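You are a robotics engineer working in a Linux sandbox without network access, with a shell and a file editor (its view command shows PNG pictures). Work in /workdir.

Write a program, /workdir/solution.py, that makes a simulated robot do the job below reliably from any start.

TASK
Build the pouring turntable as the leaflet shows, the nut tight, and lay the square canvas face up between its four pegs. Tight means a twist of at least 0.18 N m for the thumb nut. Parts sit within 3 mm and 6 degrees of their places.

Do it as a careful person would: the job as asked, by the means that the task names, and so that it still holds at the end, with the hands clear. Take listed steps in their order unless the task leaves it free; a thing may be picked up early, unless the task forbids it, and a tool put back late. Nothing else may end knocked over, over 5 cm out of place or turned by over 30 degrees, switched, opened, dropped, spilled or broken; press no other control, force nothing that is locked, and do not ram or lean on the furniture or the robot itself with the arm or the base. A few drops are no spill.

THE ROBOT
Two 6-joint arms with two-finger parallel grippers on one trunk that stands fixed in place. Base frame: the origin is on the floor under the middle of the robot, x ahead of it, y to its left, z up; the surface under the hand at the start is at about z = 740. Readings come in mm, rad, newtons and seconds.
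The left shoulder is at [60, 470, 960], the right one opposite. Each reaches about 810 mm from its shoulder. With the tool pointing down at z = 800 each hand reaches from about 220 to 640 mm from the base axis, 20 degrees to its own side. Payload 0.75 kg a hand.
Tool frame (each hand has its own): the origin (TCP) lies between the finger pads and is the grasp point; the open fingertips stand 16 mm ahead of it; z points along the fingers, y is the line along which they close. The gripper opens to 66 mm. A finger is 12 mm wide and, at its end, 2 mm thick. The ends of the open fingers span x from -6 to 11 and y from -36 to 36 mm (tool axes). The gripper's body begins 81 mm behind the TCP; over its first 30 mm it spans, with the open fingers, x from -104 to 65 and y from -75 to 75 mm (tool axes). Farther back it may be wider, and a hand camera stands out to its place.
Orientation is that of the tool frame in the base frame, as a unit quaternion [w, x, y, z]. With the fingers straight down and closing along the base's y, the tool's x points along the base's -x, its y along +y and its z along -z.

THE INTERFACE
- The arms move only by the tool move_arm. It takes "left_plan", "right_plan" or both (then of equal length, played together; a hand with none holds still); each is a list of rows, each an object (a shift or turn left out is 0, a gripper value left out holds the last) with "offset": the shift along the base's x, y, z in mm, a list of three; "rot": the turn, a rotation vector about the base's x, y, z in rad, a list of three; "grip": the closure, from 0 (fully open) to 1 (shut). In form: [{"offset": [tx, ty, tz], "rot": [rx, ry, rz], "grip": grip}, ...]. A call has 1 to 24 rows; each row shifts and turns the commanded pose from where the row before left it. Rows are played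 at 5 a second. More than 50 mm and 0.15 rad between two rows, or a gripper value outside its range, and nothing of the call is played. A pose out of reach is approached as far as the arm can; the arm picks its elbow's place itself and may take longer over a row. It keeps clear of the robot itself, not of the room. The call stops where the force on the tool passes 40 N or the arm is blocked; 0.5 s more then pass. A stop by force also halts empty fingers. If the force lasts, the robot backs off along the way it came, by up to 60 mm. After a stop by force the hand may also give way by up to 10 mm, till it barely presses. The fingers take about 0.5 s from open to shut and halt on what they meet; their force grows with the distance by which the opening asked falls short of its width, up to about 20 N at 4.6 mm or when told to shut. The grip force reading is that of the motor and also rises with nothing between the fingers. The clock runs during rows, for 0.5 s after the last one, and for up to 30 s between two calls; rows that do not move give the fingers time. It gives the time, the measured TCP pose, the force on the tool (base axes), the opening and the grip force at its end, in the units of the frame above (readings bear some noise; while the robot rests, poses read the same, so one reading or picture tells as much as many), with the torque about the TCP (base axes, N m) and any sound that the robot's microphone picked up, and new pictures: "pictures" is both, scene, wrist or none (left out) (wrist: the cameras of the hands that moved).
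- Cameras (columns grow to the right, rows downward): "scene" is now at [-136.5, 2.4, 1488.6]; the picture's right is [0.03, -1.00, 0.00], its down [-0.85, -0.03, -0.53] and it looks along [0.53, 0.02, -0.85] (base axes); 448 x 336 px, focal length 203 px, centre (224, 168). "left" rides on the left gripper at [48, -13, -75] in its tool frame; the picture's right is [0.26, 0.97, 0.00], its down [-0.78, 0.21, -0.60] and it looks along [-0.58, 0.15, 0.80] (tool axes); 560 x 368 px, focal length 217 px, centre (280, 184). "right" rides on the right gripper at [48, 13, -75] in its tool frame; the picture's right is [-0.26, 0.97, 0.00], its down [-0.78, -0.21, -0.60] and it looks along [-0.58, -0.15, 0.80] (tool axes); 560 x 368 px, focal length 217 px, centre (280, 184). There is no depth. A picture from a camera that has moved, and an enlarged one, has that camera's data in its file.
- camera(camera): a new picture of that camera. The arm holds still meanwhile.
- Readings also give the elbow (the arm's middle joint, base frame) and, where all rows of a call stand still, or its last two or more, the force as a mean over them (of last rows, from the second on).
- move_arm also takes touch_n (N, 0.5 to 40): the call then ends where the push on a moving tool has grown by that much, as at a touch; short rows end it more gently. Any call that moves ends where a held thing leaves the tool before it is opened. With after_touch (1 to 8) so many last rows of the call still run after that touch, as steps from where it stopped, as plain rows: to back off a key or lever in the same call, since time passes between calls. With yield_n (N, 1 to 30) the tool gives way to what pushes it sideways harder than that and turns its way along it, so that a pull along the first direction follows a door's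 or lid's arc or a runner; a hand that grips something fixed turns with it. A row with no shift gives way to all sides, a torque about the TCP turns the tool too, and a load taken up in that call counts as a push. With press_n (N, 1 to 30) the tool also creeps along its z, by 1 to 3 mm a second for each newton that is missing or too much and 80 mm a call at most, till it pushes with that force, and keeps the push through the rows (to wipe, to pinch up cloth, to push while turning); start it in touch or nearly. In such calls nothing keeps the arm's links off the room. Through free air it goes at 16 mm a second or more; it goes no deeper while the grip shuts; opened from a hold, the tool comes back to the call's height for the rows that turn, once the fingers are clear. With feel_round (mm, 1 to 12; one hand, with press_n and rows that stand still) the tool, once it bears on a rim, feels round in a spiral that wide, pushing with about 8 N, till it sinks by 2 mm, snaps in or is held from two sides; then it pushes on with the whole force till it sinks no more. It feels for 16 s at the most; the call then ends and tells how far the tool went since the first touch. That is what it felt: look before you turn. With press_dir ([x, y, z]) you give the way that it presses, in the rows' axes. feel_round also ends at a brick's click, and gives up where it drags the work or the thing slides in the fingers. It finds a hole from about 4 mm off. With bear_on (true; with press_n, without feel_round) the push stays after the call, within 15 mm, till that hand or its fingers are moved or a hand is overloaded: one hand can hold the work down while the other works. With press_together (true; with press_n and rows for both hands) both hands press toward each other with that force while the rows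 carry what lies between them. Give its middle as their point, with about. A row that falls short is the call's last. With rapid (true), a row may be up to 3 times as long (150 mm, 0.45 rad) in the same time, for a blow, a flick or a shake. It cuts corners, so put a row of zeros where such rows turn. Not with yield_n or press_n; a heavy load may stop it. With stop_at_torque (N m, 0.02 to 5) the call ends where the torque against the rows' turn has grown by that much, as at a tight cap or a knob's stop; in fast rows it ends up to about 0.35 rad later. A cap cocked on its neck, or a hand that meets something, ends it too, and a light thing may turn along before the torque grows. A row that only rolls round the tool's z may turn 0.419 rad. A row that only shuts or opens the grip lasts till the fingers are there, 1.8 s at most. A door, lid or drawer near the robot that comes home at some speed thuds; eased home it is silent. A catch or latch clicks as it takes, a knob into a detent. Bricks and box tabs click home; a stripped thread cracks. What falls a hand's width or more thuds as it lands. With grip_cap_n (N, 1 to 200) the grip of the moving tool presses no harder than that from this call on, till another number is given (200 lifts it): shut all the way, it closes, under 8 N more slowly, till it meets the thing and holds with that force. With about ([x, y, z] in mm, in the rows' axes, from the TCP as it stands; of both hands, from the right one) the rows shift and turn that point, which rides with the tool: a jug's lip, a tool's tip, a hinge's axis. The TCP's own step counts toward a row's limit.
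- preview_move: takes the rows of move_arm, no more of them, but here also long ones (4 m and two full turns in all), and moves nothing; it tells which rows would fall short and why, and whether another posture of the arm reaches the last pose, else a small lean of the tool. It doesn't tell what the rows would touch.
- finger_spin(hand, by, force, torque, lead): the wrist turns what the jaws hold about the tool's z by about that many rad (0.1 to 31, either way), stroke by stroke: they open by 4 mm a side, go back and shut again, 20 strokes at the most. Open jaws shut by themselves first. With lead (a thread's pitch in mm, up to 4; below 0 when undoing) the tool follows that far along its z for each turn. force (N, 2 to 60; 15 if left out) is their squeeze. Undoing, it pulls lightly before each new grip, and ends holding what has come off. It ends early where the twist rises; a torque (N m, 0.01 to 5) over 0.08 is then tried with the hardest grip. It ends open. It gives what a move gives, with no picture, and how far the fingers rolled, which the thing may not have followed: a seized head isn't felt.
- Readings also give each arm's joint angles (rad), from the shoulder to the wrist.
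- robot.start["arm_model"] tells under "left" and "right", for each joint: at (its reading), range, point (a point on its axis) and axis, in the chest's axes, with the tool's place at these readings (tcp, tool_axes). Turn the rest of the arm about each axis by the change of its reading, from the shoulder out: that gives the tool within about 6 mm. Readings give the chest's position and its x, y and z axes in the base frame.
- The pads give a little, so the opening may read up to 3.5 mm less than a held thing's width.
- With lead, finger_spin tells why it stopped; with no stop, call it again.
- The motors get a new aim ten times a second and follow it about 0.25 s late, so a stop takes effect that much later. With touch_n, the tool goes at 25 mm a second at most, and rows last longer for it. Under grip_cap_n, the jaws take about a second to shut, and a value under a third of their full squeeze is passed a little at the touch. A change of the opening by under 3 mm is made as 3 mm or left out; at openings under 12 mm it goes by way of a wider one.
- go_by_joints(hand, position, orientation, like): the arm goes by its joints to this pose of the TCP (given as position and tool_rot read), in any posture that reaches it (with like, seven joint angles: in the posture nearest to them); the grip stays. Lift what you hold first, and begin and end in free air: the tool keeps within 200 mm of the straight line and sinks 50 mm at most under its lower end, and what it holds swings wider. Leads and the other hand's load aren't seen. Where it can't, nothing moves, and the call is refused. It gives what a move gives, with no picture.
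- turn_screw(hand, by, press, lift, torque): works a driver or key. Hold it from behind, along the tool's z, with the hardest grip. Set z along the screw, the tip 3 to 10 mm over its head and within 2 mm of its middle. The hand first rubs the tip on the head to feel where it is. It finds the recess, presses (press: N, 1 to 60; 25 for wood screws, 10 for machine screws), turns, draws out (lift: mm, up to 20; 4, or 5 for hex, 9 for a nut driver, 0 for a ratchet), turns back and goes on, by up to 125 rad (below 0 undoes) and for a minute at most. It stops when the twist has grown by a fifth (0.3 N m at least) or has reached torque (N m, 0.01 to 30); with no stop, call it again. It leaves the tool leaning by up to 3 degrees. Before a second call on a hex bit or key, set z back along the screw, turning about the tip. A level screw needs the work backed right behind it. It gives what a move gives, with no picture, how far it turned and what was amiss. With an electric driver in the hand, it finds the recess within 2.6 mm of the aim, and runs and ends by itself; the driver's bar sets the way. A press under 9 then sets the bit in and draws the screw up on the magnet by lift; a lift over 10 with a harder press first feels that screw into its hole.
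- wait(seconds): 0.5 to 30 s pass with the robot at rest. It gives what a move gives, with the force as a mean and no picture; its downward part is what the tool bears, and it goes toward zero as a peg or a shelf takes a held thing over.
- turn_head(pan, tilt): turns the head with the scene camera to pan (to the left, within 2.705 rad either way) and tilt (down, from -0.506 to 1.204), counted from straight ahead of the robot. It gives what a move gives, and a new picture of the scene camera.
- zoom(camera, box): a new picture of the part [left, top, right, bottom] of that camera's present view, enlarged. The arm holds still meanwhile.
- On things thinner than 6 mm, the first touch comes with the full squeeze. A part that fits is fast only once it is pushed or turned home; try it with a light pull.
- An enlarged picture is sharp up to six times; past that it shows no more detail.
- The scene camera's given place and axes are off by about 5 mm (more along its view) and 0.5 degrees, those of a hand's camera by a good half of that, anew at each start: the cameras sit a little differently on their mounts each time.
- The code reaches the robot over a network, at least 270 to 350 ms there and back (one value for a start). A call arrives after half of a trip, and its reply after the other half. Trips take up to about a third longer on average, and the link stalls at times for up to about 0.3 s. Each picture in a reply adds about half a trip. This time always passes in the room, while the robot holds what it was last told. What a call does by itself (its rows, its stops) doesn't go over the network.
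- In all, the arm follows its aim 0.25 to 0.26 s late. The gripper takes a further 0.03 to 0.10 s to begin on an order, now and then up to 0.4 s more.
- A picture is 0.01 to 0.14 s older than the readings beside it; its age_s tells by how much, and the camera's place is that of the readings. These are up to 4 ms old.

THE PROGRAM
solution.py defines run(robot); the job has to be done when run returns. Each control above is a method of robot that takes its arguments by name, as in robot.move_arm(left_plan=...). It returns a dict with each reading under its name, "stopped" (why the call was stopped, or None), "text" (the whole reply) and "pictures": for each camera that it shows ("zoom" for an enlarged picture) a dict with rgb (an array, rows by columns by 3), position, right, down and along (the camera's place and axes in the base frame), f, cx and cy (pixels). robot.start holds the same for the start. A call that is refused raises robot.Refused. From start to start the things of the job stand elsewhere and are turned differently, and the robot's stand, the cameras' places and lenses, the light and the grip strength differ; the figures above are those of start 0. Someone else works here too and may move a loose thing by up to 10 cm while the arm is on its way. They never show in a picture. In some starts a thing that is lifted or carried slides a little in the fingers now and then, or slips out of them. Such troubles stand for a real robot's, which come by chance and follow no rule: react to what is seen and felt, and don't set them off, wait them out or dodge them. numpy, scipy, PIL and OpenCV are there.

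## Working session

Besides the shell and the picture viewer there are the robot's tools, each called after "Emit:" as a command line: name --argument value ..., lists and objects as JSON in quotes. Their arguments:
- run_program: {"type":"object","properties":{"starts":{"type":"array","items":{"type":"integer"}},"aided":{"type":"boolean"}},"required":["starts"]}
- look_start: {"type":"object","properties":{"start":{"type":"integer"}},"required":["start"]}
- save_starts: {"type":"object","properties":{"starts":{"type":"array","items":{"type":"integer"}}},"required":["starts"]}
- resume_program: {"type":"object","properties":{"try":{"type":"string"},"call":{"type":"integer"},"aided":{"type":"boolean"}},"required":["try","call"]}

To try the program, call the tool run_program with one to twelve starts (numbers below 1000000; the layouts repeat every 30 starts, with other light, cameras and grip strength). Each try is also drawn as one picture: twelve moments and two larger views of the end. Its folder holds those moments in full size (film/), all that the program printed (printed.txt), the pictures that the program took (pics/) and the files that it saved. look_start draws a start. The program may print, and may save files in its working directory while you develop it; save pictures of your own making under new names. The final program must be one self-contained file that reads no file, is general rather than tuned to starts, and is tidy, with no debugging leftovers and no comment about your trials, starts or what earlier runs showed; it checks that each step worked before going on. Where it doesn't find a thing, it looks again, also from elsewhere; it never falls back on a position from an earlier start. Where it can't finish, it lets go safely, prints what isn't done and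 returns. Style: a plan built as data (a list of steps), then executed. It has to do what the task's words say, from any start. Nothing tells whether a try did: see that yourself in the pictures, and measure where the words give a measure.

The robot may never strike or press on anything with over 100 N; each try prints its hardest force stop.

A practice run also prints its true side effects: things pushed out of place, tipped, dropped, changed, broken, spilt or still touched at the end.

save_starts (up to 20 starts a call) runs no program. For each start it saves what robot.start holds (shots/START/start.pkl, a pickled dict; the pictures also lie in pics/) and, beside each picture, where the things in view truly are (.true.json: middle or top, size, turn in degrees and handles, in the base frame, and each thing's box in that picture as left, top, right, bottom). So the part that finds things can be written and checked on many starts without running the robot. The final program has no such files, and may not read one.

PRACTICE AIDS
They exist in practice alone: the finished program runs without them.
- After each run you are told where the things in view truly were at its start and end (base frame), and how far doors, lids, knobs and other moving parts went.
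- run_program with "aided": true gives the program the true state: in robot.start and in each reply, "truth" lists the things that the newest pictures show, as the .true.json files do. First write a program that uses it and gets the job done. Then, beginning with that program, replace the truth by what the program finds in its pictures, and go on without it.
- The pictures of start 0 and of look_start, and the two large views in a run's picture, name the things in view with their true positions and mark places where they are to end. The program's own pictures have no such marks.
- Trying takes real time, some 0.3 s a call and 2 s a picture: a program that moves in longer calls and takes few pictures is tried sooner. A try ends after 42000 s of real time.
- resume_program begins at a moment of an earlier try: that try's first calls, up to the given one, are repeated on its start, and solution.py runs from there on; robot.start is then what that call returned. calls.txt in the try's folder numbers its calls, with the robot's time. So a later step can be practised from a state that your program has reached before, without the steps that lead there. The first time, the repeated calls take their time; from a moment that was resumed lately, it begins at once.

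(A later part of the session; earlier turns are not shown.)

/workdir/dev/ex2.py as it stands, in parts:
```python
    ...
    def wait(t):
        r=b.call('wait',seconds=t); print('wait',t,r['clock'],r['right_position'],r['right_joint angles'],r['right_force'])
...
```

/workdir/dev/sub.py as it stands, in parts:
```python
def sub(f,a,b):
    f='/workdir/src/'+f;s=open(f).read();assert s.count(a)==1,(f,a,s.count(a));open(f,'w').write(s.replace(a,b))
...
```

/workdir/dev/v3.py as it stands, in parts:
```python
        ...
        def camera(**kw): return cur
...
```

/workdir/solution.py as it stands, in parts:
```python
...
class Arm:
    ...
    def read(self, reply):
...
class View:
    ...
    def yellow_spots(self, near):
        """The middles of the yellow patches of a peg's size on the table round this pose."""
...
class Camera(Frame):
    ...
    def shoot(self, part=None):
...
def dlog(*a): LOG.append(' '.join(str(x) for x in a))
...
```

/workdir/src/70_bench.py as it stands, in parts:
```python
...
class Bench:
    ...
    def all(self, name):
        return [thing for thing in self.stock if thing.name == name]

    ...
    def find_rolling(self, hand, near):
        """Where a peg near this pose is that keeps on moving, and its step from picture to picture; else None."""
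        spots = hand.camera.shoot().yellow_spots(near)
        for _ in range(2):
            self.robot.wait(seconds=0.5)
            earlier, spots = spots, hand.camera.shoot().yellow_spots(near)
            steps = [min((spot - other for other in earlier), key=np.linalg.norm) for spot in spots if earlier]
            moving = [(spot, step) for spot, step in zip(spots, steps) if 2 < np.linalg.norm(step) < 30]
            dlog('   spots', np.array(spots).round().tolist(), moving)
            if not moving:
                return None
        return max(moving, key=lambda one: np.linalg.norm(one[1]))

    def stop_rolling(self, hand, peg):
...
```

```bash
cd /workdir && sed -n 1,330p src/85_skills.py
```

```text
# ---------------------------------------------------------------- working

NUT_TORQUE = 0.25                       # N m
STROKES, STROKE = 30, 2.75              # how many at the most; how far the wrist rolls to either side


class Builder:
    """The robot's skills at this bench."""

    def __init__(self, robot):
        self.robot, self.bench = robot, Bench(robot)
        self.world = self.bench.world
        self.threaded = False       # whether the nut's thread has taken on the stud

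    # ------------------------------------------------------------ checking

    def see(self, hand, *things, close_up=False, covered=()):
        """Looks at things, twice if need be, and fails if one is not where it should be.

        The hub and the foot, and any hidden part of the turntable, may fail so long as another part is made out.
        Those given as covered may fail if they are mostly hidden.
        """
        for holder in self.bench.hands:
            if holder.held in things:
                self.check_grip(holder)
                self.world.loosen(holder.held, [0.3, 0, 0.3, 0.003, 0.01, 0.003], inverse(holder.held.local) @ pose(t=PAD))
        things = covered + things
        wanted = list(dict.fromkeys(one for thing in things for one in (thing.root, thing)))
        views = []
        for zoomed in (close_up, not close_up):
            matches = self.bench.look(hand, *wanted, close_up=zoomed)
            views.append(self.bench.view)
            made_out = {thing.root for thing, match in matches.items() if match}
            excused = lambda thing: (matches[thing].seen < 0.4 and (thing in covered or thing.root in made_out)
                                     or thing.name in ("hub", "foot") and thing.root in made_out)
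            lost = [thing for thing in things if not (matches[thing] or excused(thing))]
            if not lost:
                return matches
        for thing in lost:
            if thing.parent is None or (thing.name in ("peg", "nut") and thing.root is not thing):
                self.bench.decoys.append((thing.name, thing.pose))
                rolled = thing.parent is None and self.bench.stop_rolling(hand, thing)
                self.bench.lose(thing)
                self.bench.discover([] if rolled else views, thing)
        raise Trouble(f"the {lost[0].name} is not where it should be")

    @staticmethod
    def grips(hand):
        return -5 < hand.arm.gap - GRIPS[hand.held.name].width < 2

    def check_grip(self, hand):
        if not self.grips(hand):
            raise Trouble(f"the {hand.held.name} is not in the fingers")

    def gauge(self, hand, thing, seat, yaws):
        """How high a thing stands in its seat, by a close look at it; None if it is not there."""
        keyed, middle = bool(thing.shape.period), shift(z=thing.shape.face[2] / 2)
        spread = [0.3, 0.3, 2, 0.02 + 0.05 * keyed, 0.02 + 0.03 * keyed, 0.05 * keyed]
        guesses = [seat.place @ shift(z=z) @ turn_z(yaw) for z in np.arange(0, seat.depth + 2, 3) for yaw in yaws]
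        self.world.put(thing, seat.base, guesses[0], [3, 3, 5, 0.03 + 0.05 * keyed, 0.03 + 0.03 * keyed, 0.1 * keyed], middle)
        try:
            self.see(hand, seat.base)
            self.bench.look(hand, thing, close_up=True)
        finally:
            self.bench.forget(thing)
        scores = []
        for guess in guesses:
            self.world.put(thing, seat.base, guess, spread, middle)
            match = self.world.fit(self.bench.view, thing, spread, commit=False)
            scores.append(match.score * bool(match))
        if max(scores) < 0.45:
            dlog('   gauge', thing.name, np.array(scores[:12]), 'NONE', tr(thing.name))
            self.bench.forget(thing)
            return None
        self.world.put(thing, seat.base, guesses[np.argmax(np.array(scores) > max(scores) - 0.025)], spread, middle)
        self.world.fit(self.bench.view, thing, spread)
        dlog('   gauge', thing.name, np.array(scores[:12]), seat.miss(thing), _err(thing))
        return seat.miss(thing)[2]

    def find_in_seat(self, name, seat):
        """After a mishap: how high a part that was lost, or was let go there, stands in its seat; else None."""
        suspects = [thing for thing in self.bench.all(name) if not thing.known or apart(thing.pose, seat.pose) < 10]
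        thing = max(suspects, key=lambda thing: thing.known, default=None)
        if thing is None or any(hand.held for hand in self.bench.hands):
            return None
        self.world.put(thing, seat.base, seat.place, np.zeros(6))
        try:
            hand = self.bench.watch([thing], 110 + thing.shape.radius, self.bench.hands)
        finally:
            self.bench.forget(thing)
        height = self.gauge(hand, thing, seat, np.arange(0, thing.shape.period, 0.1) if thing.shape.period else [0])
        if height is None:
            self.bench.discover([self.bench.view], thing)
            if thing.known and apart(thing.pose, seat.pose) < 3 and tilt(thing.pose) < 0.2:
                self.world.hand_over(thing, seat.base)
                return seat.miss(thing)[2]
        return height

    # ------------------------------------------------------------ taking and putting

    def approach(self, hand, thing, hold, gap):
        """Brings the open hand down to a hold on a thing, by sight."""
        goal = lambda height: shift(z=height) @ thing.pose @ hold
        self.bench.make_way(hand)
        self.bench.travel(hand, goal(40), gap)
        self.see(hand, thing)
        hand.hover(goal(32))
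        hand.go(goal(11))
        hand.hover(goal(8))
        self.see(hand, covered=(thing,))
        self.bench.handled.add(thing)
        *aside, sunk = hand.settle(goal(0))
        dlog('   left', np.r_[aside, sunk])
        if math.hypot(*aside) > 3 or sunk < -2.5:
            raise Trouble(f"the {hand.side} hand does not get to the {thing.name}")

    def slip_in(self, hand, thing, hold, gap):
        """Brings the open hand to a hold on a thing from the side, by sight."""
        goal = lambda distance: backed_off(thing.pose @ hold, distance)
        self.bench.travel(hand, shift(z=25) @ goal(55), gap)
        self.see(hand, thing)
        hand.go(goal(48))
        hand.hover(goal(42))
        self.see(hand, thing)
        self.bench.handled.add(thing)
        hand.go(goal(4))
        hand.hover(goal(0))

    def seize(self, move):
        """Grips a thing from above."""
        hand, thing = move.hand, move.thing
        self.approach(hand, thing, move.hold, GRIPS[thing.name].opening)
        if thing.name == "washer" and not self.bench.is_on_rib(thing.pose):
            hand.touch_down()
        off = apply(inverse(hand.tool.pose), apply(thing.pose @ move.hold, PAD)) - PAD
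        self.grasp(move, shift(off[0], 0, off[2]), [0.8, 0.25, 0.6, 0.01, 0.03, 0.01])

    def pick(self, move):
        self.seize(move)
        move.hand.rise(35)
        self.check_grip(move.hand)

    def grasp(self, move, off, spread, askew=0):
        """Shuts the fingers on a thing; askew is how much wider than itself it may at first hold them."""
        hand, thing = move.hand, move.thing
        hand.set_gap(0)
        if not -5 < hand.arm.gap - GRIPS[thing.name].width < 2 + askew:
            hand.set_gap(max(hand.arm.gap + 10, GRIPS[thing.name].opening))
            raise Trouble(f"the {thing.name} is not between the fingers")
        hand.held, hand.hold = thing, move.hold
        self.world.put(thing, hand.tool, off @ inverse(move.hold), spread, move.hold @ pose(t=PAD))

    def aim(self, hand, seat):
        """Gives the tool's pose, as a function of the height at which the held thing is over its seat."""
        thing = hand.held
        cost, turn = plan_put(hand, thing, inverse(thing.local), seat, hand.arm.q)
        if math.isinf(cost):
            raise Trouble(f"the {thing.name} cannot be put down as it is held")
        return lambda height: shift(z=height) @ seat.pose @ turn @ inverse(thing.local)

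    def lower(self, hand, seat, glide):
        """Lowers the held thing into its seat step by step; False if it meets something on the way.

        glide is the upward force that the arm's friction shows on a free way down.
        """
        offset = lambda: seat.pose[:3, 3] - hand.held.pose[:3, 3]
        heights = [-offset()[2]]
        dlog('   lower', round(glide))
        while heights[-1] > seat.drop + 0.6:
            inside = heights[-1] < seat.depth - 4
            hand.trim(offset() * (0.3 if inside else 0.8), min(heights[-1] - seat.drop + 0.5, 5 if inside else 2.5))
            heights.append(-offset()[2])
            LOG[-1] += f' | {heights[-1]:.1f} e{np.linalg.norm(offset()[:2]):.1f} F{hand.arm.force[2]:.0f}'
            stuck = lambda steps, progress: len(heights) > steps and heights[-1 - steps] - heights[-1] < progress
            if hand.arm.force[2] > glide + (2 if stuck(1, 0.3) else 4.5) or stuck(5, 2):
                return heights[-1] < seat.home
        return True

    def insert(self, hand, seat, tries=4):
        """Carries the held thing to its seat and lowers it in."""
        thing, goal = hand.held, self.aim(hand, seat)
        both = [thing] if seat.base is None else [seat.base, thing]
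        self.bench.make_way(hand)
        self.bench.travel(hand, goal(seat.depth + 30))
        for again in range(tries):
            if again:
                hand.rise(seat.depth + 30 - seat.miss(thing)[2])
            self.see(hand, *both, close_up=True)
            hand.go(goal(seat.depth + 12))
            glide = max(hand.arm.force[2], 1.0)
            hand.hover(goal(seat.depth + 10))
            self.see(hand, *both, close_up=True)
            hand.settle(goal(seat.depth + 3), 0.6)
            went_in = self.lower(hand, seat, glide)
            if not went_in and seat.base is not None:
                hand.feel_in()
                dlog('   felt', seat.miss(thing))
                went_in = self.lower(hand, seat, glide)
            self.bench.let_spin(0.02)
            if went_in and seat.push:
                went_in = self.has_entered(hand, seat)
                if went_in and self.push_home(hand, seat, goal(0), seat.push) < 3.5:
                    return
            if went_in:
                self.see(hand, *both)
                *aside, height = seat.miss(thing)
                dlog('   miss', seat.miss(thing))
                caught = height < seat.depth - 1 or seat.base is None
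                if height < seat.home + 0.5 and math.hypot(*aside) < (3 if caught else 1.3):
                    return
        raise Trouble(f"the {thing.name} does not go into its place")

    def has_entered(self, hand, seat):
        """Whether the held peg has begun to go in, rather than tipped the turntable by standing on the rim."""
        self.world.loosen(self.bench["hub"], [0, 0, 0.5, 0.04, 0.04, 0])
        try:
            self.see(hand, seat.base, hand.held)
            dlog('   entered', seat.miss(hand.held), 'tilt %.2f rotor %.3f' % (tilt(inverse(seat.pose) @ hand.held.pose), tilt(seat.pose)))
            return seat.miss(hand.held)[2] < seat.depth - 2.5 and tilt(inverse(seat.pose) @ hand.held.pose) < 0.2
        finally:
            self.bench.level_turntable()

    def push_home(self, hand, seat, goal, force):
        """Pushes a part into a tight seat, following the seat as it gives; gives how far it stays out."""
        given = seat.pose @ seat.give
        short = hand.push(given @ inverse(seat.pose) @ goal, -force * given[:3, 2])
        self.bench.level_turntable()
        return short

    def seat_in(self, thing, seat):
        """Takes a thing to be right in its seat, turned as it is."""
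        keyed = bool(thing.shape.period)
        turn = turn_z(keyed * heading(inverse(seat.pose) @ thing.pose))
        if seat.base is None:
            self.world.put(thing, None, shift(*seat.miss(thing)[:2] @ seat.place[:2, :2].T) @ seat.place @ turn,
                           [3, 3, 0.3, 0.003, 0.003, 0.03 * keyed])
        else:
            self.world.put(thing, seat.base, seat.place @ turn, [0.2, 0.2, 2, 0.004, 0.004, 0.02 * keyed])

    def let_go(self, hand, seat):
        thing = hand.held
        hand.arm.relax()
        hand.set_gap(GRIPS[thing.name].opening)
        hand.held = None
        self.seat_in(thing, seat)

    def is_down(self, hand, thing, seat):
        """Whether a part lies right down in its seat."""
        height = self.gauge(hand, thing, seat, [heading(inverse(seat.pose) @ thing.pose) * bool(thing.shape.period)])
        if height is not None and height < 2:
            self.world.pin(thing, 2, seat.place[2, 3], 0.15)
            return True
        return False

    def put(self, hand, seat):
        """Puts the held thing into its seat, and checks from above that it lies there."""
        thing = hand.held
        self.insert(hand, seat)
        self.let_go(hand, seat)
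        hand.rise(seat.depth + 25)
        if seat.base is None:
            self.see(hand, thing)
        elif not self.is_down(hand, thing, seat):
            height = self.find_in_seat(thing.name, seat)
            if height is None:
                raise Trouble(f"the {thing.name} did not stay in its place")
            if height > 2:
                self.press_down(self.bench.occupant(thing.name, seat), seat)

    def press_down(self, thing, seat):
        """Pushes down a part that hangs in its seat, with a fingertip on either side of its middle."""
        dlog('press down')
        self.seat_in(thing, seat)
        room, gap, over = Room(self.world), 16, shift(z=seat.depth + 4)
        hold = tool_pose((0, 0, thing.shape.face[2] + 4))
        _, turn, hand = min((easiest(hand, room, hand.cloud(gap), seat.pose @ over, ALL_ROUND, hold) + (hand,)
                             for hand in self.bench.hands), key=lambda plan: plan[0])
        self.approach(hand, seat.base, seat.place @ over @ turn @ hold, gap)
        if seat.push:
            self.push_home(hand, seat, seat.pose @ turn @ hold, 1.3 * seat.push)
        else:
            hand.feel_in()
            self.bench.let_spin(0.05)
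        hand.rise(seat.depth + 25)
        hand.set_gap(40)
        if not self.is_down(hand, thing, seat):
            raise Trouble(f"the {thing.name} is not right down")

    def take(self, name, seat, leans=LEANS):
        """Gets a thing of this name into a hand so that it can go into its seat; gives that hand."""
        hand = next((hand for hand in self.bench.hands if hand.held), None) or self.take_up(name, seat, leans)
        if hand.held.name != name:
            raise Trouble(f"the {hand.side} hand still holds the {hand.held.name}")
        return self.pass_over(hand, seat, leans) if lean_of(hand.hold) > 1 else hand

    def take_up(self, name, seat, leans):
        """Lifts the loose thing of this name that is easiest to bring to the seat; gives the hand."""
        examined, limit = [], BARELY
        for _ in range(6):
            loose = [thing for thing in self.bench.all(name) if thing.known and thing.parent is None]
            if not loose:
                raise Trouble(f"no {name} is to be found")
            loose = list(filter(self.bench.is_on_turntable, loose)) or loose
            moves = [plan_move(self.bench, thing, thing.pose, seat, leans, limit=limit) for thing in loose]
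            move = min(filter(None, moves), key=lambda move: move.cost + 3 * tilt(move.thing.pose), default=None)
            thing = move.thing if move else loose[0]
            may_be_tipped = name in TOPPLERS and not self.bench.in_block(thing) or self.bench.doubted.get(thing)
            if (may_be_tipped or not move and name in SMALL_PARTS) and thing not in examined:
                examined.append(thing)
                self.bench.examine(thing)
                continue
            if not move and tilt(thing.pose) > 0.4:
                move = plan_righting(self.bench, thing, seat, leans)
            if move:
                dlog('move', name, move.hand.side, round(move.cost, 2), 'lean', round(lean_of(move.hold), 2))
                self.pick(move)
                return move.hand
            if limit > BARELY:
                break
            if not (self.drag_out(thing, seat) or self.relay(thing, seat, leans)):
                limit = 3 * BARELY
        raise Trouble(f"the {name} cannot be brought to its place")

    def pass_over(self, giver, seat, leans):
        """Holds a tipped part upright for the other hand, which takes it from above; gives that hand."""
        thing, taker = giver.held, self.bench.other(giver)
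        _, meeting = plan_meeting(self.bench, giver, thing, giver.hold, seat, leans)
        if meeting is None:
            raise Trouble(f"the {thing.name} cannot be passed to the other hand")
        self.see(giver, thing)
```

```bash
cd /workdir && sed -n 330,620p src/85_skills.py; cat src/40_vision.py
```

```text
        self.see(giver, thing)
        self.bench.make_way(giver)
        self.bench.travel(giver, meeting @ inverse(thing.local))
        giver.hover(meeting @ inverse(thing.local))
        giver.gripper.makes_way = False
        move = plan_move(self.bench, thing, thing.pose, seat, leans, turns_beside(thing, giver.hold), 2 * BARELY)
        if move is None:
            raise Trouble(f"the {thing.name} cannot be taken over")
        dlog('pass', meeting[:3, 3], giver.arm.q, round(move.cost, 2))
        self.seize(move)
        giver.held = None
        giver.arm.relax()
        giver.set_gap(GRIPS[thing.name].opening)
        giver.go(giver.tool.pose @ shift(z=-45))
        giver.gripper.makes_way = True
        self.bench.park(giver)
        self.check_grip(taker)
        return taker

    def drag_out(self, arm, seat):
        """Draws a cross arm that has no room for a grip round it to a better place, if it can."""
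        drag = arm.shape.period and plan_drag(self.bench, arm, seat)
        if not drag:
            return False
        hand, hold, way = drag
        dlog('drag', hand.side, way)
        self.approach(hand, arm, shift(z=3) @ hold, 0)
        start = hand.tool.pose
        hand.nudge((0, 0, -4))
        hand.go(pose(t=way) @ hand.tool.pose, speed=5, **LIGHT_PRESS)
        hand.arm.relax()
        arm.local = pose(t=(hand.tool.pose[:3, 3] - start[:3, 3]) * (1, 1, 0)) @ arm.local
        self.world.loosen(arm, [4, 4, 0, 0, 0, 0.15])
        hand.rise(45)
        self.see(hand, arm)
        return True

    def relay(self, thing, seat, leans):
        """Sets a thing down where it can be gripped anew for its seat, if it can."""
        for stop in free_seats(self.bench, thing, seat.pose)[:40:2]:
            move = plan_move(self.bench, thing, stop.pose, seat, leans) and plan_move(self.bench, thing, thing.pose, stop)
            if move:
                dlog('relay', move.hand.side, stop.pose[:2, 3])
                self.pick(move)
                self.put(move.hand, stop)
                return True
        return False

    # ------------------------------------------------------------ the steps' skills

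    def find_parts(self):
        self.bench.survey()
        if not self.bench["foot"].known:
            raise Trouble("no foot is to be found")

    def mount(self, name, seat):
        height = self.find_in_seat(name, seat)
        thing = self.bench.occupant(name, seat)
        if height is None:
            self.put(self.take(name, seat), seat)
        elif height > 2 and thing.shape.period:
            self.world.hand_over(thing, None)
            self.put(self.take(name, seat), seat)
        elif height > 2:
            self.press_down(thing, seat)

    def slide_foot(self):
        """Slides the foot by its hub to where both hands can work on it."""
        foot, hub = self.bench["foot"], self.bench["hub"]
        for _ in range(3):
            shove = plan_shove(self.bench)
            if shove is None:
                return
            hand, hold, way = shove
            dlog('shove', hand.side, way)
            self.approach(hand, hub, hold, GRIPS["hub"].opening)
            start = hand.tool.pose
            try:
                hand.set_gap(0)
                hand.haul(pose(t=way) @ start)
            finally:
                hand.arm.relax()
                hand.set_gap(hand.OPEN)
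                foot.local = pose(t=(hand.tool.pose[:3, 3] - start[:3, 3]) * (1, 1, 0)) @ foot.local
                self.world.loosen(foot, [4, 4, 0, 0, 0, 0])
            hand.rise(45)
            self.see(hand, foot, hub)

    def set_on_stud(self, name, seat):
        """Sets the nut on the tip of the stud. If it slides down instead of resting on the thread, it is turned over."""
        nut, start = self.bench[name], seat.place @ shift(z=seat.depth - 1)
        height = self.find_in_seat(name, seat)
        for _ in range(3):
            if height is not None and (self.threaded or height > 3.3):
                self.threaded = True
                return
            if height is not None:
                flipped = nut.pose @ shift(z=nut.shape.height) @ turn_y(math.pi)
                self.world.put(nut, None, flipped, [2, 2, 1, 0.01, 0.01, 0])
            self.threaded = False
            hand = self.take(name, seat, UPRIGHT)
            self.insert(hand, Seat(seat.base, start, depth=3, home=2.8, drop=-1), tries=1)
            self.let_go(hand, Seat(seat.base, start))
            hand.rise(35)
            height = self.gauge(hand, nut, seat, [0])
            if height is None:
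                raise Trouble("the nut does not stay on the stud")
        raise Trouble("the nut's thread does not take")

    def tighten(self, name, seat):
        """Screws the nut tight with one hand, while the other keeps the turntable still."""
        nut = self.bench[name]
        move, (arm, hold) = plan_tightening(self.bench)
        hand, helper = move.hand, self.bench.other(move.hand)
        dlog('tighten', hand.side, round(move.cost, 2))
        self.approach(helper, arm, hold, BRACE_GAP)
        helper.set_gap(GRIPS[arm.name].width + 8)
        helper.gripper.makes_way = False
        self.approach(hand, nut, move.hold, GRIPS[name].opening)
        twist = self.spin_tight(hand, nut, seat)
        hand.rise(35)
        if not self.is_down(hand, nut, seat):
            raise Trouble("the nut is not right down")
        print(f"The nut is tight at {twist:.2f} N m.")
        helper.gripper.makes_way = True
        helper.arm.relax()
        helper.set_gap(BRACE_GAP)
        self.bench.park(hand)
        helper.rise(40)
        self.bench.level_turntable()
        arms = self.bench["blue arm"], self.bench["pink arm"]
        self.see(self.bench.watch(arms, 220, [helper]), *arms)
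        self.bench.park(helper)

    def spin_tight(self, hand, nut, seat):
        """Turns the nut stroke by stroke till it takes the full twist; gives that twist."""
        (_, hold), = holds(nut, UPRIGHT)
        frictions = []
        for _ in range(STROKES):
            if seat.miss(hand.tool)[2] < 21:
                hand.rise(6)
            hand.roll(-STROKE)
            frictions.append(abs(hand.arm.twist))
            self.see(hand, nut, close_up=True)
            dlog('   nut', seat.miss(nut), tr('nut', 'hub', 'blue arm'), 'tool', seat.miss(hand.tool), 'friction %.2f' % frictions[-1])
            goal = pose(t=nut.pose[:3, 3]) @ turn_z(heading(hand.tool.pose @ inverse(hold))) @ hold
            hand.hover(shift(z=np.clip(hand.tool.pose[2, 3] - goal[2, 3], 1, 10)) @ goal, 2)
            hand.settle(goal, 0.6)
            height = seat.miss(nut)[2]
            twist = self.stroke(hand, height > 3, min(np.median(frictions), 0.2))
            hand.arm.relax()
            hand.set_gap(GRIPS["nut"].opening + 4)
            self.world.put(nut, seat.base, seat.place @ shift(z=max(0, height - 0.4)), [0.2, 0.2, 1, 0.005, 0.005, 0])
            self.bench.let_spin(0.05)
            if twist >= NUT_TORQUE:
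                return twist
        raise Trouble("the nut does not get tight")

    @staticmethod
    def stroke(hand, runs_free, friction):
        """Grips the nut and turns it till the wrist is at its end or the nut is tight.

        A nut that runs free is turned in one go and kept down on its thread, else part by part.
        Gives the lesser of the last two twists that the wrist bore beyond its own friction.
        """
        hand.set_gap(0)
        twists, part, options = [0, 0], *((2 * STROKE, LIGHT_PRESS) if runs_free else (0.42, {}))
        dlog('   stroke', hand.arm.gap, 'tool', hand.tool.pose[:3, 3])
        while hand.arm.gap > GRIPS["nut"].width - 5:
            if hand.arm.q[5] > STROKE - 0.1 or min(twists[-2:]) >= NUT_TORQUE:
                return min(twists[-2:])
            if hand.roll(min(STROKE, hand.arm.q[5] + (0.14 if twists[-1] > 0.6 * NUT_TORQUE else part)), **options):
                break
            twists.append(hand.arm.twist - friction)
            LOG[-1] += f' | {twists[-1]:.2f} g{hand.arm.gap} z{hand.tool.pose[2,3]:.1f}'
        raise Trouble("the nut is not between the fingers")

    def take_canvas(self, seat):
        """Slips a hand over the canvas's edge and lifts it, with the other hand ready to watch its seat."""
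        canvas = self.bench["canvas"]
        move, start = plan_canvas_move(self.bench, seat)
        hand = move.hand
        dlog('canvas', hand.side, round(move.cost, 2), start[:3, 3], start[:3, 2])
        self.slip_in(hand, canvas, start, hand.OPEN)
        level = shift(z=CANVAS_LIFT) @ canvas.pose @ move.hold
        self.bench.canvas_way = level, canvas.pose @ start
        self.grasp(move, np.eye(4), [3, 0.5, 4, 0.04, 0.06, 0.04], askew=15)
        hand.go(level, speed=6)
        self.check_grip(hand)
        return hand

    def lay_canvas(self, name, seat):
        """Lowers the canvas between the pegs, as seen by both hands' cameras, and draws the hand out from under it."""
        canvas, pegs = self.bench[name], self.bench.all("peg")
        height = self.find_in_seat(name, seat)
        if height is not None and height < 2 and seat.twist(canvas) < 0.07:
            return
        if height is not None:
            self.world.hand_over(canvas, None)
        if not canvas.known:
            raise Trouble("no canvas is to be found")
        hand = next((hand for hand in self.bench.hands if hand.held), None) or plan_canvas_move(self.bench, seat)[0].hand
        watcher = self.bench.watch(pegs, 250, [self.bench.other(hand)])
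        watcher.gripper.makes_way = False
        self.see(watcher, seat.base, *pegs, close_up=True)
        if not hand.held:
            hand = self.take_canvas(seat)
        goal = self.aim(hand, seat)
        self.bench.travel(hand, goal(seat.depth + 25))
        for height in (seat.depth + 20, seat.depth + 6, seat.depth + 4, 8, 2):
            self.see(watcher, canvas, close_up=True, covered=(seat.base,))
            self.see(hand, canvas, covered=(seat.base,))
            dlog('   canvas', seat.miss(canvas), round(tilt(canvas.pose), 3), round(seat.twist(canvas), 3), hand.arm.force, tr('canvas'))
            hand.hover(goal(height), 1.5)
        hand.nudge((0, 0, -3))
        self.see(watcher, canvas, close_up=True, covered=(seat.base,))
        dlog('   canvas', seat.miss(canvas), round(tilt(canvas.pose), 3), round(seat.twist(canvas), 3), hand.arm.force, tr('canvas'))
        self.let_go(hand, seat)
        self.world.loosen(canvas, [1, 1, 0, 0.01, 0.01, 0.02])
        hand.go(backed_off(hand.tool.pose, 50))
        self.bench.park(hand)
        if not self.is_down(watcher, canvas, seat) or seat.twist(canvas) > 0.07:
            raise Trouble("the canvas is not right down")
        dlog('   canvas', seat.miss(canvas), round(tilt(canvas.pose), 3), round(seat.twist(canvas), 3), tr('canvas'))
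        watcher.gripper.makes_way = True
        self.bench.park(watcher)

    # ------------------------------------------------------------ after a mishap

    def set_down(self, hand):
        """Puts the part that a hand holds on the bare table, by touch."""
        thing = hand.held
        self.world.put(thing, hand.tool, inverse(hand.hold), np.zeros(6))
        stops = free_seats(self.bench, thing, hand.tool.pose)
        if lean_of(hand.hold) > 1:
            rest = tool_pose((0, 0, thing.shape.radius)) @ thing.local
            stops = [Seat(None, stop.place @ rest, turns=[pose()]) for stop in stops]
        stop = next((stop for stop in stops if plan_put(hand, thing, inverse(thing.local), stop)[0] < BARELY), None)
        if stop is None:
            raise Trouble(f"there is no place to put the {thing.name} down")
        goal = self.aim(hand, stop)
        self.bench.travel(hand, goal(70))
        hand.go(goal(20 + 0.3 * thing.shape.radius))
        self.lower(hand, stop, max(hand.arm.force[2], 1.0))
        self.let_go(hand, stop)
        hand.withdraw()
        self.bench.lose(thing)

    def put_canvas_back(self, hand):
        """Takes the canvas back by the way it came."""
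        level, start = self.bench.canvas_way
        self.bench.travel(hand, level)
        hand.go(start, speed=6)
        hand.arm.relax()
        hand.set_gap(hand.OPEN)
        self.bench.lose(hand.held)
        hand.held = None
        hand.go(backed_off(start, 55))

    def is_caught(self, thing):
        """Whether this is the nut on its stud or a peg in its hole, so that lifting it might lift the turntable."""
        x, y, z = apply(inverse(self.bench["hub"].pose), thing.pose[:3, 3])
        return (thing.name == "nut" and math.hypot(x, y) < 4 and z < SHAPES["hub"].height + 3.5
                or thing.name == "peg" and abs(math.hypot(x, y) - HOLE_REACH) < 7 and 15 < z < 36)

    def clear_hands(self, keep=""):
        """Takes both hands out of the work. They put down what they hold, unless it is the part to keep."""
        for hand in self.bench.hands:
            hand.mishaps.append(hand.tool.pose)
            hand.arm.relax()
            if hand.held and (hand.arm.gap < 3 or self.is_caught(hand.held)):
                self.bench.lose(hand.held)
                hand.held = None
            if not hand.held and hand.squeezing and hand.arm.gap >= 3:
                hand.set_gap(hand.arm.gap + 15)
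            hand.withdraw()
            hand.gripper.makes_way = True
        self.bench.level_turntable()
        for hand in self.bench.hands:
            if hand.held and not (hand.held.name == keep and self.grips(hand)):
                self.bench.make_way(hand)
                (self.put_canvas_back if hand.held.name == "canvas" else self.set_down)(hand)
        for hand in self.bench.hands:
            self.bench.park(hand)
# ---------------------------------------------------------------- pictures

def camera_pose(picture):
    u, _, v = np.linalg.svd(np.array([picture["right"], picture["down"], picture["along"]], float).T)
    return pose(u @ v, picture["position"])


METALS = ("grey", "brass")     # they mirror, so their colour may fail


def shows_colour(rgb, colour, strict):
    """Which of these colours, scaled so that the table is (140, 95, 65), belong to a class."""
    r, g, b = np.moveaxis(np.log(np.maximum(rgb, 2)), -1, 0)
    red, warm, light = r - g, g - b, np.log(np.maximum(rgb.mean(-1), 2) / 100)
    wide = 0.17 if strict else 0.23
    neutral, golden = (np.abs(red - 0.05) < wide) & (np.abs(warm) < wide), warm - red > 0.45
    bright = light - 2.5 * (red - 0.35)
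    return {"dark": lambda: (neutral | (light < -1)) & (light < (-0.25 if strict else 0.5)),
            "grey": lambda: neutral & (light > (-0.3 if strict else -1.0)),
            "white": lambda: neutral & (light > (0.3 if strict else 0.0)),
            "blue": lambda: red + warm < -0.4,
            "pink": lambda: red - warm > 0.5,
            "yellow": lambda: golden & (warm > np.where(bright > 0, 0.95, 2.05)) if strict else golden,
            "brass": lambda: golden & (bright < 0.1) if strict else warm - red > 0.2,
            "wood": lambda: (warm - red > (0.12 if strict else 0.06)) & (red > 0.1)}[colour]()


class View:
    """A picture together with the frame of the camera that took it."""

    def __init__(self, picture, camera):
        self.camera, self.rgb = camera, np.asarray(picture["rgb"], np.float32)
        self.focal, self.centre = picture["f"], np.array([picture["cx"], picture["cy"]]) - 0.5
        self.size = np.array(self.rgb.shape[1::-1])
        self.smooth = cv2.GaussianBlur(self.rgb, (0, 0), 0.8)
        self.cache, self.gains = {}, np.ones(3)

    def project(self, points):
        """Pixels of points that are given in the camera's frame."""
        return self.centre + self.focal * points[:, :2] / np.maximum(points[:, 2:], 1.0)

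    def shows(self, points, border=4):
        pixels = self.project(points)
        return (points[:, 2] > 20) & (pixels > border).all(1) & (pixels < self.size - 1 - border).all(1)

    def is_near(self, T):
        return np.linalg.norm(T[:3, 3] - self.camera.pose[:3, 3]) < 215

    def colours(self, points):
        """The colours at points of the base frame, which must be in the picture."""
        x, y = np.rint(self.project(apply(inverse(self.camera.pose), points))).astype(int).T
        return self.smooth[y, x] * self.gains

    def yellow_spots(self, near):
        """The middles of the yellow patches of a peg's size on the table round this pose."""
        x, y = np.mgrid[-150:150, -150:150] + near[:2, 3, None, None]
        points = np.c_[x.ravel(), y.ravel(), np.full(x.size, TABLE + 14)]
        yellow = self.shows(apply(inverse(self.camera.pose), points))
        yellow[yellow] = shows_colour(self.colours(points[yellow]), "yellow", True)
        _, _, stats, middles = cv2.connectedComponentsWithStats(yellow.reshape(x.shape).astype(np.uint8))
        return [middle[::-1] + (x[0, 0], y[0, 0]) for middle, area in zip(middles, stats[:, 4]) if 250 < area < 2500]

    def slopes(self, blur):
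        if blur not in self.cache:
            image = cv2.GaussianBlur(self.rgb, (0, 0), blur) * blur / 8
            gx, gy = cv2.Sobel(image, -1, 1, 0), cv2.Sobel(image, -1, 0, 1)
            self.cache[blur] = np.dstack([(gx * gx).sum(2), (gx * gy).sum(2), (gy * gy).sum(2)])
        return self.cache[blur]

    def edge_support(self, pixels, normals, blur):
        """How well each set of pixels lies on edges that run across the normals."""
        x, y = np.moveaxis(np.clip(np.rint(pixels), 0, self.size - 1).astype(int), -1, 0)
        g = self.slopes(blur)[y, x]
        across = (g * np.c_[normals[:, 0] ** 2, 2 * normals.prod(1), normals[:, 1] ** 2]).sum(-1)
        along = g[..., 0] + g[..., 2] - across
        strength = np.maximum(np.sqrt(np.abs(across)) - np.sqrt(np.abs(along)), 0)
        return (strength / (strength + 6)).mean(-1)

    def nearest_edges(self, pixels, normals, spread):
        """The distance along each normal to the likeliest edge, and its weight."""
        steps = np.arange(-int(3 * spread + 3), int(3 * spread + 3) + 0.1, 0.5)
        tangents = np.c_[normals[:, 1], -normals[:, 0]]
        profile = 0
        for aside in (-1.5, 0, 1.5):
            at = ((pixels + aside * tangents)[:, None] + steps[:, None] * normals[:, None]).astype(np.float32)
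            profile = profile + cv2.remap(self.smooth, at[..., 0], at[..., 1], cv2.INTER_LINEAR,
                                          borderMode=cv2.BORDER_REPLICATE) / 3
        slope = np.linalg.norm(profile[:, 2:] - profile[:, :-2], axis=2)
        a, b, c = slope[:, :-2], slope[:, 1:-1], slope[:, 2:]
        peak = (b >= a) & (b > c) & (b > 2)
        distance = steps[2:-2] + 0.25 * (a - c) / np.minimum(a - 2 * b + c, -1e-6) * peak
        weight = peak * b / (b + 6) * np.exp(-0.5 * (distance / spread) ** 2)
        best = np.arange(len(pixels)), weight.argmax(1)
        return distance[best], weight[best]
```

```bash
cd /workdir && ls runs | tail -5; cut -c1-200 runs/063_start44/log.txt | head -80
```

```text
060_start91
060_start92
061_start92
062_start92
063_start44
== put a peg into the first hole of the pink arm peg
   spots [[393.0, -364.0]] []
#6 pic3 right: 
  merit 0.58 tilt 128
  discover peg [ 404. -364.  767.] (5.1,1.5,0.8) (0, 0):0.35 (0, 1):0.46 (0, 2):0.33 (0, 3):0.58
move peg right 1.66 lean 0.45
#10 pic5 right: foot 0.49/0.5(1.8,-0.0,-0.2), peg! 0.00/0.2, *peg 0.62/1.6(2.4,0.2,-0.2)
#14 pic6 right: peg! 0.01/0.2, *peg 0.66/1.5(2.4,0.1,-0.2)
   left [0.56 0.16 1.72]
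#24 pic7 right: *foot 0.75/0.4(1.8,-0.0,-0.2), *pink arm 0.69/1.2(0.7,-0.9,-0.2), *peg 0.70/1.2(0.9,-0.9,0.1)
#26 pic8 right: *foot! 0.00/0.0(1.9,-0.1,-0.2), *pink arm 0.69/0.4(0.7,-0.9,-0.2), *peg 0.71/0.6(1.6,-0.7,0.0)
   lower 3 | 13.7 e0.3 F2 | 10.0 e1.1 F2 | 8.1 e1.0 F2 | 7.0 e1.7 F4 | 3.9 e1.9 F5 | 3.1 e2.6 F6 | 0.4 e2.1 F6
#36 pic9 right: *foot! 0.00/0.0(1.9,-0.1,-0.2), *pink arm 0.73/1.2(0.9,-0.3,-1.2), *peg 0.73/0.5(1.6,-0.3,-0.7)
   entered [ 0.38 -0.51  4.56] tilt 0.05 rotor 0.063
   push [-1.27 -0.66 -2.03] [ 1.5  5.8 26. ]
#45 pic10 right: *foot 0.73/0.6(1.9,-0.2,-0.2), *pink arm 0.69/1.6(2.0,-0.1,-0.2)
#46 pic11 right: foot 0.61/0.6(1.9,-0.2,-0.2), *peg 0.67/0.8(1.0,-0.2,-0.7)
   gauge peg [0.67 0.68 0.68 0.68 0.37] [-0.19 -0.03 -0.43] (1.0,-0.2,-0.7)
== put a peg into the second hole of the pink arm peg
   spots [] []
#53 pic14 right: 
  discover peg None  
!! TROUBLE no peg is to be found
== recover
#62 pic19 scene: foot 0.71/0.5(1.9,-0.2,-0.2)
#62 pic19 scene: foot 0.66/1.0(1.8,-0.2,-0.2)
#62 pic19 scene: 
  discover peg None  
#65 pic20 left: foot 0.80/0.8(1.8,-0.4,-0.3)
  discover peg None  
#67 pic21 left: 
  discover peg None  
#69 pic22 left: foot 0.74/0.2(1.8,-0.4,-0.3)
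  discover peg None  
#71 pic23 left: 
  discover peg None  
#73 pic24 left: 
  discover peg None  
#75 pic25 left: foot 0.62/1.6(1.7,-0.3,-0.2)
  discover peg None  
#78 pic26 left: 
  discover peg None  
#81 pic27 right: foot 0.66/1.1(1.8,-0.3,-0.3)
  discover peg None  
#83 pic28 right: 
  discover peg None  
#85 pic29 right: foot 0.74/0.8(1.8,-0.2,-0.3)
  discover peg None  
#87 pic30 right: 
  discover peg None  
#89 pic31 right: peg block! 0.89/1.1
  discover peg None  
#91 pic32 right: foot 0.55/0.6(1.7,-0.1,-0.3)
  discover peg None  
#94 pic33 right: foot 0.71/1.0(1.6,-0.0,-0.2)
  discover peg None  
== put a peg into the second hole of the pink arm peg
#97 pic34 right: peg! 0.28/2.1, *foot 0.69/0.8(1.6,-0.0,-0.2), *pink arm 0.77/1.0(1.6,0.4,-0.2)
#98 pic35 right: foot 0.48/0.6(1.7,0.0,-0.2), *peg! 0.11/1.0(105.8,-53.3,-1.9)
   gauge peg [0. 0. 0. 0. 0.] NONE peg:[227, 0, 830] y-128 t1 peg:[277, 105, 830] y172 t0 peg:[381, 56, 830] y82 t0
  discover peg None  
!! TROUBLE no peg is to be found
== recover
#107 pic39 scene: foot 0.70/0.6(1.7,0.1,-0.2)
#107 pic39 scene: foot 0.66/1.0(1.6,-0.0,-0.2)
#107 pic39 scene: 
  discover peg None  
#109 pic40 left: foot 0.75/0.6(1.6,-0.1,-0.2)
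  discover peg None  
#111 pic41 left: 
  discover peg None  
#113 pic42 left: foot 0.75/0.4(1.6,-0.2,-0.3)
  discover peg None  
#115 pic43 left: 
  discover peg None  
#117 pic44 left: 
  discover peg None  
#119 pic45 left: foot 0.64/1.5(1.4,-0.2,-0.2)
  discover peg None  
#122 pic46 left: 
```

```bash
cd /workdir && cat dev/roll.py; python3 dev/roll.py 063_start44 0 56 2>&1 | cut -c1-220 | head -70
```

```text
import pickle,sys
log=pickle.load(open(f'runs/{sys.argv[1]}/log.pkl','rb'))
for i,(n,k,r) in list(enumerate(log))[int(sys.argv[2]):int(sys.argv[3])]:
    t=r.get('truth') or []
    t=t.get('things',t) if isinstance(t,dict) else t
    x=[([round(c) for c in q['centre']],q['yaw'],q.get('tilt')) for q in t if q['name']=='canvas peg' and q['centre'][2]<762] if r.get('pictures') else ''
    print(i,n,r.get('clock'),r.get('right_position'),x)
0 start 902.1 [334.3, -448.7, 989.6] [([308, -385, 759], -66.0, 0)]
1 move_arm 904.8 [334.4, -448.9, 990.4] 
2 move_arm 908.5 [325.8, -384.1, 832.3] 
3 camera None None [([308, -385, 759], -66.0, 0)]
4 wait 910.4 [325.4, -384.3, 831.5] 
5 camera None None [([390, -367, 754], -86.0, 127)]
6 camera None None [([387, -367, 754], -86.0, 127)]
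7 zoom None None [([384, -368, 754], -86.0, 127)]
8 move_arm 916.7 [324.7, -384.7, 830.8] 
9 move_arm 920.2 [344.4, -175.8, 812.6] 
10 camera None None [([340, -377, 754], -86.0, 127)]
11 move_arm 922.0 [343.4, -177.9, 805.4] 
12 move_arm 923.3 [342.9, -178.8, 786.8] 
13 move_arm 924.3 [342.8, -179.4, 782.0] 
14 camera None None [([319, -381, 754], -86.0, 127)]
15 move_arm 926.1 [344.5, -178.3, 779.4] 
16 move_arm 927.1 [345.1, -178.9, 775.9] 
17 move_arm 928.2 [345.1, -179.1, 773.3] 
18 move_arm 929.2 [343.9, -179.5, 771.7] 
19 move_arm 930.3 [343.8, -178.6, 771.6] 
20 move_arm 931.8 [343.5, -178.5, 771.6] 
21 move_arm 933.7 [343.1, -177.9, 805.0] 
22 move_arm 939.6 [293.4, 73.0, 904.1] 
23 move_arm 941.3 [279.1, 96.3, 882.2] 
24 zoom None None [([232, -399, 754], -86.0, 127)]
25 move_arm 943.4 [279.2, 97.3, 860.1] 
26 zoom None None [([221, -401, 754], -86.0, 127)]
27 move_arm 945.2 [278.2, 97.3, 855.9] 
28 move_arm 946.4 [278.2, 97.0, 851.9] 
29 move_arm 947.4 [278.4, 97.5, 849.9] 
30 move_arm 948.4 [277.7, 97.4, 846.2] 
31 move_arm 949.5 [277.9, 98.2, 844.3] 
32 move_arm 950.5 [278.5, 99.1, 843.2] 
33 move_arm 951.6 [278.9, 99.1, 840.1] 
34 move_arm 952.6 [279.6, 99.4, 839.2] 
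35 move_arm 953.7 [279.1, 99.2, 836.5] 
36 camera None None [([168, -412, 754], -86.0, 127)]
37 move_arm 960.1 [277.4, 100.7, 828.7] 
38 move_arm 961.2 [277.1, 100.7, 828.4] 
39 move_arm 962.9 [274.0, 99.0, 831.3] 
40 move_arm 964.2 [272.9, 98.6, 831.4] 
41 move_arm 965.2 [273.0, 98.6, 831.7] 
42 move_arm 966.2 [272.8, 98.2, 832.1] 
43 move_arm 967.7 [273.8, 99.2, 832.4] 
44 move_arm 969.5 [273.3, 99.7, 869.4] 
45 camera None None [([-704, -595, 14], 15.0, 92)]
46 zoom None None [([-704, -595, 14], 15.0, 92)]
47 move_arm 973.3 [273.8, 100.5, 871.3] 
48 move_arm 979.0 [426.2, -256.6, 876.2] 
49 move_arm 982.0 [394.3, -365.3, 799.8] 
50 camera None None [([-704, -595, 14], 15.0, 92)]
51 wait 984.0 [394.4, -365.5, 799.3] 
52 camera None None [([-704, -595, 14], 15.0, 92)]
53 camera None None [([-704, -595, 14], 15.0, 92)]
54 zoom None None [([-704, -595, 14], 15.0, 92)]
55 move_arm 987.3 [393.9, -365.9, 798.9] 
```

```bash
cd /workdir && python3 - <<'E'
exec(open('/workdir/dev/sub.py').read())
sub('70_bench.py','''        spots = hand.camera.shoot().yellow_spots(near)
        for _ in range(2):
            self.robot.wait(seconds=0.5)
            earlier, spots = spots, hand.camera.shoot().yellow_spots(near)
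            steps = [min((spot - other for other in earlier), key=np.linalg.norm) for spot in spots if earlier]
            moving = [(spot, step) for spot, step in zip(spots, steps) if 2 < np.linalg.norm(step) < 30]
            dlog('   spots', np.array(spots).round().tolist(), moving)
            if not moving:
                return None
        return max(moving, key=lambda one: np.linalg.norm(one[1]))
''','''        spots, was_moving = hand.camera.shoot().yellow_spots(near), False
        for _ in range(4):
            self.robot.wait(seconds=0.5)
            earlier, spots = spots, hand.camera.shoot().yellow_spots(near)
            steps = [min((spot - other for other in earlier), key=np.linalg.norm, default=spot) for spot in spots]
            moving = [(spot, step) for spot, step in zip(spots, steps) if 2 < np.linalg.norm(step) < 30]
            dlog('   spots', np.array(spots).round().tolist(), moving)
            if moving and was_moving:
                return max(moving, key=lambda one: np.linalg.norm(one[1]))
            if all(np.linalg.norm(step) <= 2 for step in steps):
                break
            was_moving = bool(moving)
        return None
''')
E
dev/build.sh "RESUME=('055_start44',560);UPTO=13"; tail -1 solution.py
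```

```text
RESUME=('055_start44',560);UPTO=13
```

Emit:
resume_program --try "runs/055_start44" --call 560 --aided true

```text
start 44: the program ran to its end; ended at 1124 s after 130 calls; force stops 0; side effects: none; picture: runs/064_start44/film.png
truly, at the start (base frame, mm): spindle foot middle [441.0, 54.0, 771.0], turned 162.0 degrees; thrust bearing middle [279.0, 253.0, 745.0], turned 10.0 degrees; turntable hub middle [219.0, 163.0, 765.0], turned 147.0 degrees; blue cross arm middle [280.0, -178.0, 747.0], turned -90.0 degrees; canvas peg middle [334.0, -122.0, 763.0], turned -87.0 degrees; canvas peg middle [337.0, -177.0, 763.0], turned -87.0 degrees; canvas peg middle [340.0, -232.0, 763.0], turned -87.0 degrees; canvas peg middle [308.0, -385.0, 759.0], turned -66.0 degrees; square blank canvas middle [433.0, 268.0, 788.0], turned -109.0 degrees; thumb nut middle [441.0, -233.0, 753.0], turned 63.0 degrees; peg block middle [339.0, -205.0, 748.0], turned -87.0 degrees; washer board middle [465.0, -209.0, 748.0], turned -96.0 degrees; canvas stand block middle [433.0, 268.0, 760.0], turned -109.0 degrees
truly, at the end (base frame, mm): spindle foot middle [304.0, 28.0, 771.0], turned 162.0 degrees; blue cross arm middle [304.0, 29.0, 816.0], turned 20.0 degrees; pink cross arm middle [304.0, 29.0, 816.0], turned 111.0 degrees; canvas peg middle [227.0, 0.0, 830.0], turned -127.0 degrees; canvas peg middle [275.0, 105.0, 830.0], turned 130.0 degrees; canvas peg middle [380.0, 57.0, 830.0], turned 82.0 degrees; canvas peg middle [333.0, -48.0, 830.0], turned 178.0 degrees; square blank canvas middle [433.0, 268.0, 788.0], turned -109.0 degrees; thumb nut middle [304.0, 28.0, 830.0], turned 159.0 degrees; peg block middle [337.0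, -207.0, 748.0], turned -87.0 degrees; washer board middle [466.0, -210.0, 748.0], turned -95.0 degrees; canvas stand block middle [433.0, 268.0, 760.0], turned -109.0 degrees; leaflet middle [667.0, 172.0, 873.0], turned -85.0 degrees
The turntable is built and the canvas lies on it.
cpu 27
```

```bash
cd /workdir && cut -c1-200 runs/064_start44/log.txt | head -60; cat runs/064_start44/calls.txt | head -3
```

```text
== put a peg into the first hole of the pink arm peg
   spots [[393.0, -364.0]] []
   spots [[383.0, -366.0]] [(array([ 383.49, -365.88]), array([-9.76, -1.77]))]
   spots [[372.0, -369.0]] [(array([ 371.54, -368.55]), array([-11.95,  -2.66]))]
   block [ 278.38 -389.3 ] 6 0.2 0
   spots [[304.0, -384.0]] []
#20 pic7 right: 
  merit 0.53 tilt 128
  discover peg [ 321. -382.  765.] (1.8,0.8,-0.4) (0, 0):0.32! (0, 1):0.41 (0, 2):0.37 (0, 3):0.53
move peg right 1.66 lean 0.45
#24 pic9 right: foot 0.60/0.5(1.9,0.2,-0.1), *peg 0.66/1.7(2.4,0.4,-0.2)
#28 pic10 right: *peg 0.68/1.7(2.2,0.2,-0.2)
   left [ 0.22 -0.25 -0.45]
#36 pic11 right: *foot 0.67/1.3(1.7,-0.0,-0.2), *pink arm! 0.00/0.0(0.8,-0.5,-0.1), *peg 0.69/2.2(0.4,0.3,0.1)
#38 pic12 right: *foot 0.68/0.5(1.8,-0.0,-0.2), *pink arm 0.59/1.6(0.7,-0.5,-0.2), *peg 0.69/0.2(1.0,-0.2,0.1)
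   lower 3 | 12.2 e0.2 F2 | 11.1 e0.2 F2 | 9.8 e0.6 F3 | 9.2 e1.4 F4 | 6.5 e0.8 F2 | 4.8 e1.4 F7 | 2.0 e2.2 F8
#52 pic13 right: *foot 0.74/0.5(1.8,-0.1,-0.2), *pink arm 0.65/1.1(0.9,0.2,-1.0), *peg 0.75/0.4(0.6,-0.1,-1.2)
   entered [ 0.21 -0.21  6.45] tilt 0.07 rotor 0.069
   push [-2.57 -1.38 -4.59] [ 3.1 13.3 25.5]
#62 pic14 right: *foot 0.71/1.0(1.8,-0.2,-0.2), *pink arm 0.66/0.7(0.9,0.1,0.0)
#63 pic15 right: foot 0.51/0.8(1.8,-0.2,-0.2), *peg 0.69/0.9(1.6,0.2,-0.5)
   gauge peg [0.69 0.69 0.69 0.68 0.35] [-0.33 -0.1  -0.12] (1.7,0.2,-0.6)
== put a peg into the second hole of the pink arm peg
   spots [[307.0, -385.0]] []
#70 pic18 right: washer board! 0.90/1.3
  merit 0.55 tilt 128
  discover peg [ 322. -383.  766.] (2.7,-0.1,1.0) (0, 0):0.33! (0, 1):0.35 (0, 2):0.29 (0, 3):0.55
move peg right 1.56 lean 2.21
#74 pic20 right: *peg 0.67/1.3(3.1,0.2,0.6)
#77 pic21 right: *peg 0.61/0.6(3.2,0.2,0.6)
   left [-0.39  0.34 -0.19]
#83 pic22 right: *peg 0.55/1.3(2.0,-0.3,-0.8)
pass [420.   0. 960.] [0.72 0.94 1.55 2.53 1.69 0.49] 1.39
#90 pic23 left: foot 0.62/0.7(2.7,-0.2,-0.2), *peg 0.68/2.7(2.5,0.9,4.3)
#95 pic24 left: foot 0.64/0.7(2.7,-0.3,-0.2), *peg 0.70/3.2(2.5,-0.2,4.0)
   left [0.17 0.07 0.11]
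#108 pic25 left: *foot 0.47/1.0(2.9,-0.4,-0.2), *pink arm! 0.00/0.0(2.1,0.1,0.0), *peg 0.67/3.6(2.6,0.2,2.1)
#110 pic26 left: *foot 0.52/0.3(3.1,-0.3,-0.2), *pink arm! 0.00/0.0(2.3,0.3,-0.0), *peg 0.71/1.5(2.3,0.2,1.0)
   lower 3 | 11.6 e0.8 F2 | 10.9 e0.4 F4 | 8.9 e0.9 F4 | 7.4 e0.6 F3 | 5.0 e0.9 F6 | 2.7 e1.6 F8
#122 pic27 left: *foot 0.58/0.5(3.0,-0.1,-0.3), *pink arm 0.70/0.6(3.0,-0.2,-1.1), *peg 0.76/0.8(2.7,-0.1,0.1)
   entered [ 0.09 -0.    6.17] tilt 0.06 rotor 0.049
   push [ 0.97  0.35 -1.51] [  4.4 -11.2  24.7]
#129 pic28 left: *foot 0.52/0.4(2.9,-0.0,-0.3), *pink arm 0.75/0.8(2.9,-0.8,-0.1)
#130 pic29 left: foot 0.51/0.9(3.0,-0.1,-0.3), *peg 0.63/0.7(3.2,-0.0,-0.5)
   gauge peg [0.64 0.63 0.64 0.64 0.  ] [-0.19 -0.03 -0.71] (3.2,-0.0,-0.5)
1 4.8 s move_arm
2 7.2 s move_arm
3 8.6 s turn_head
```

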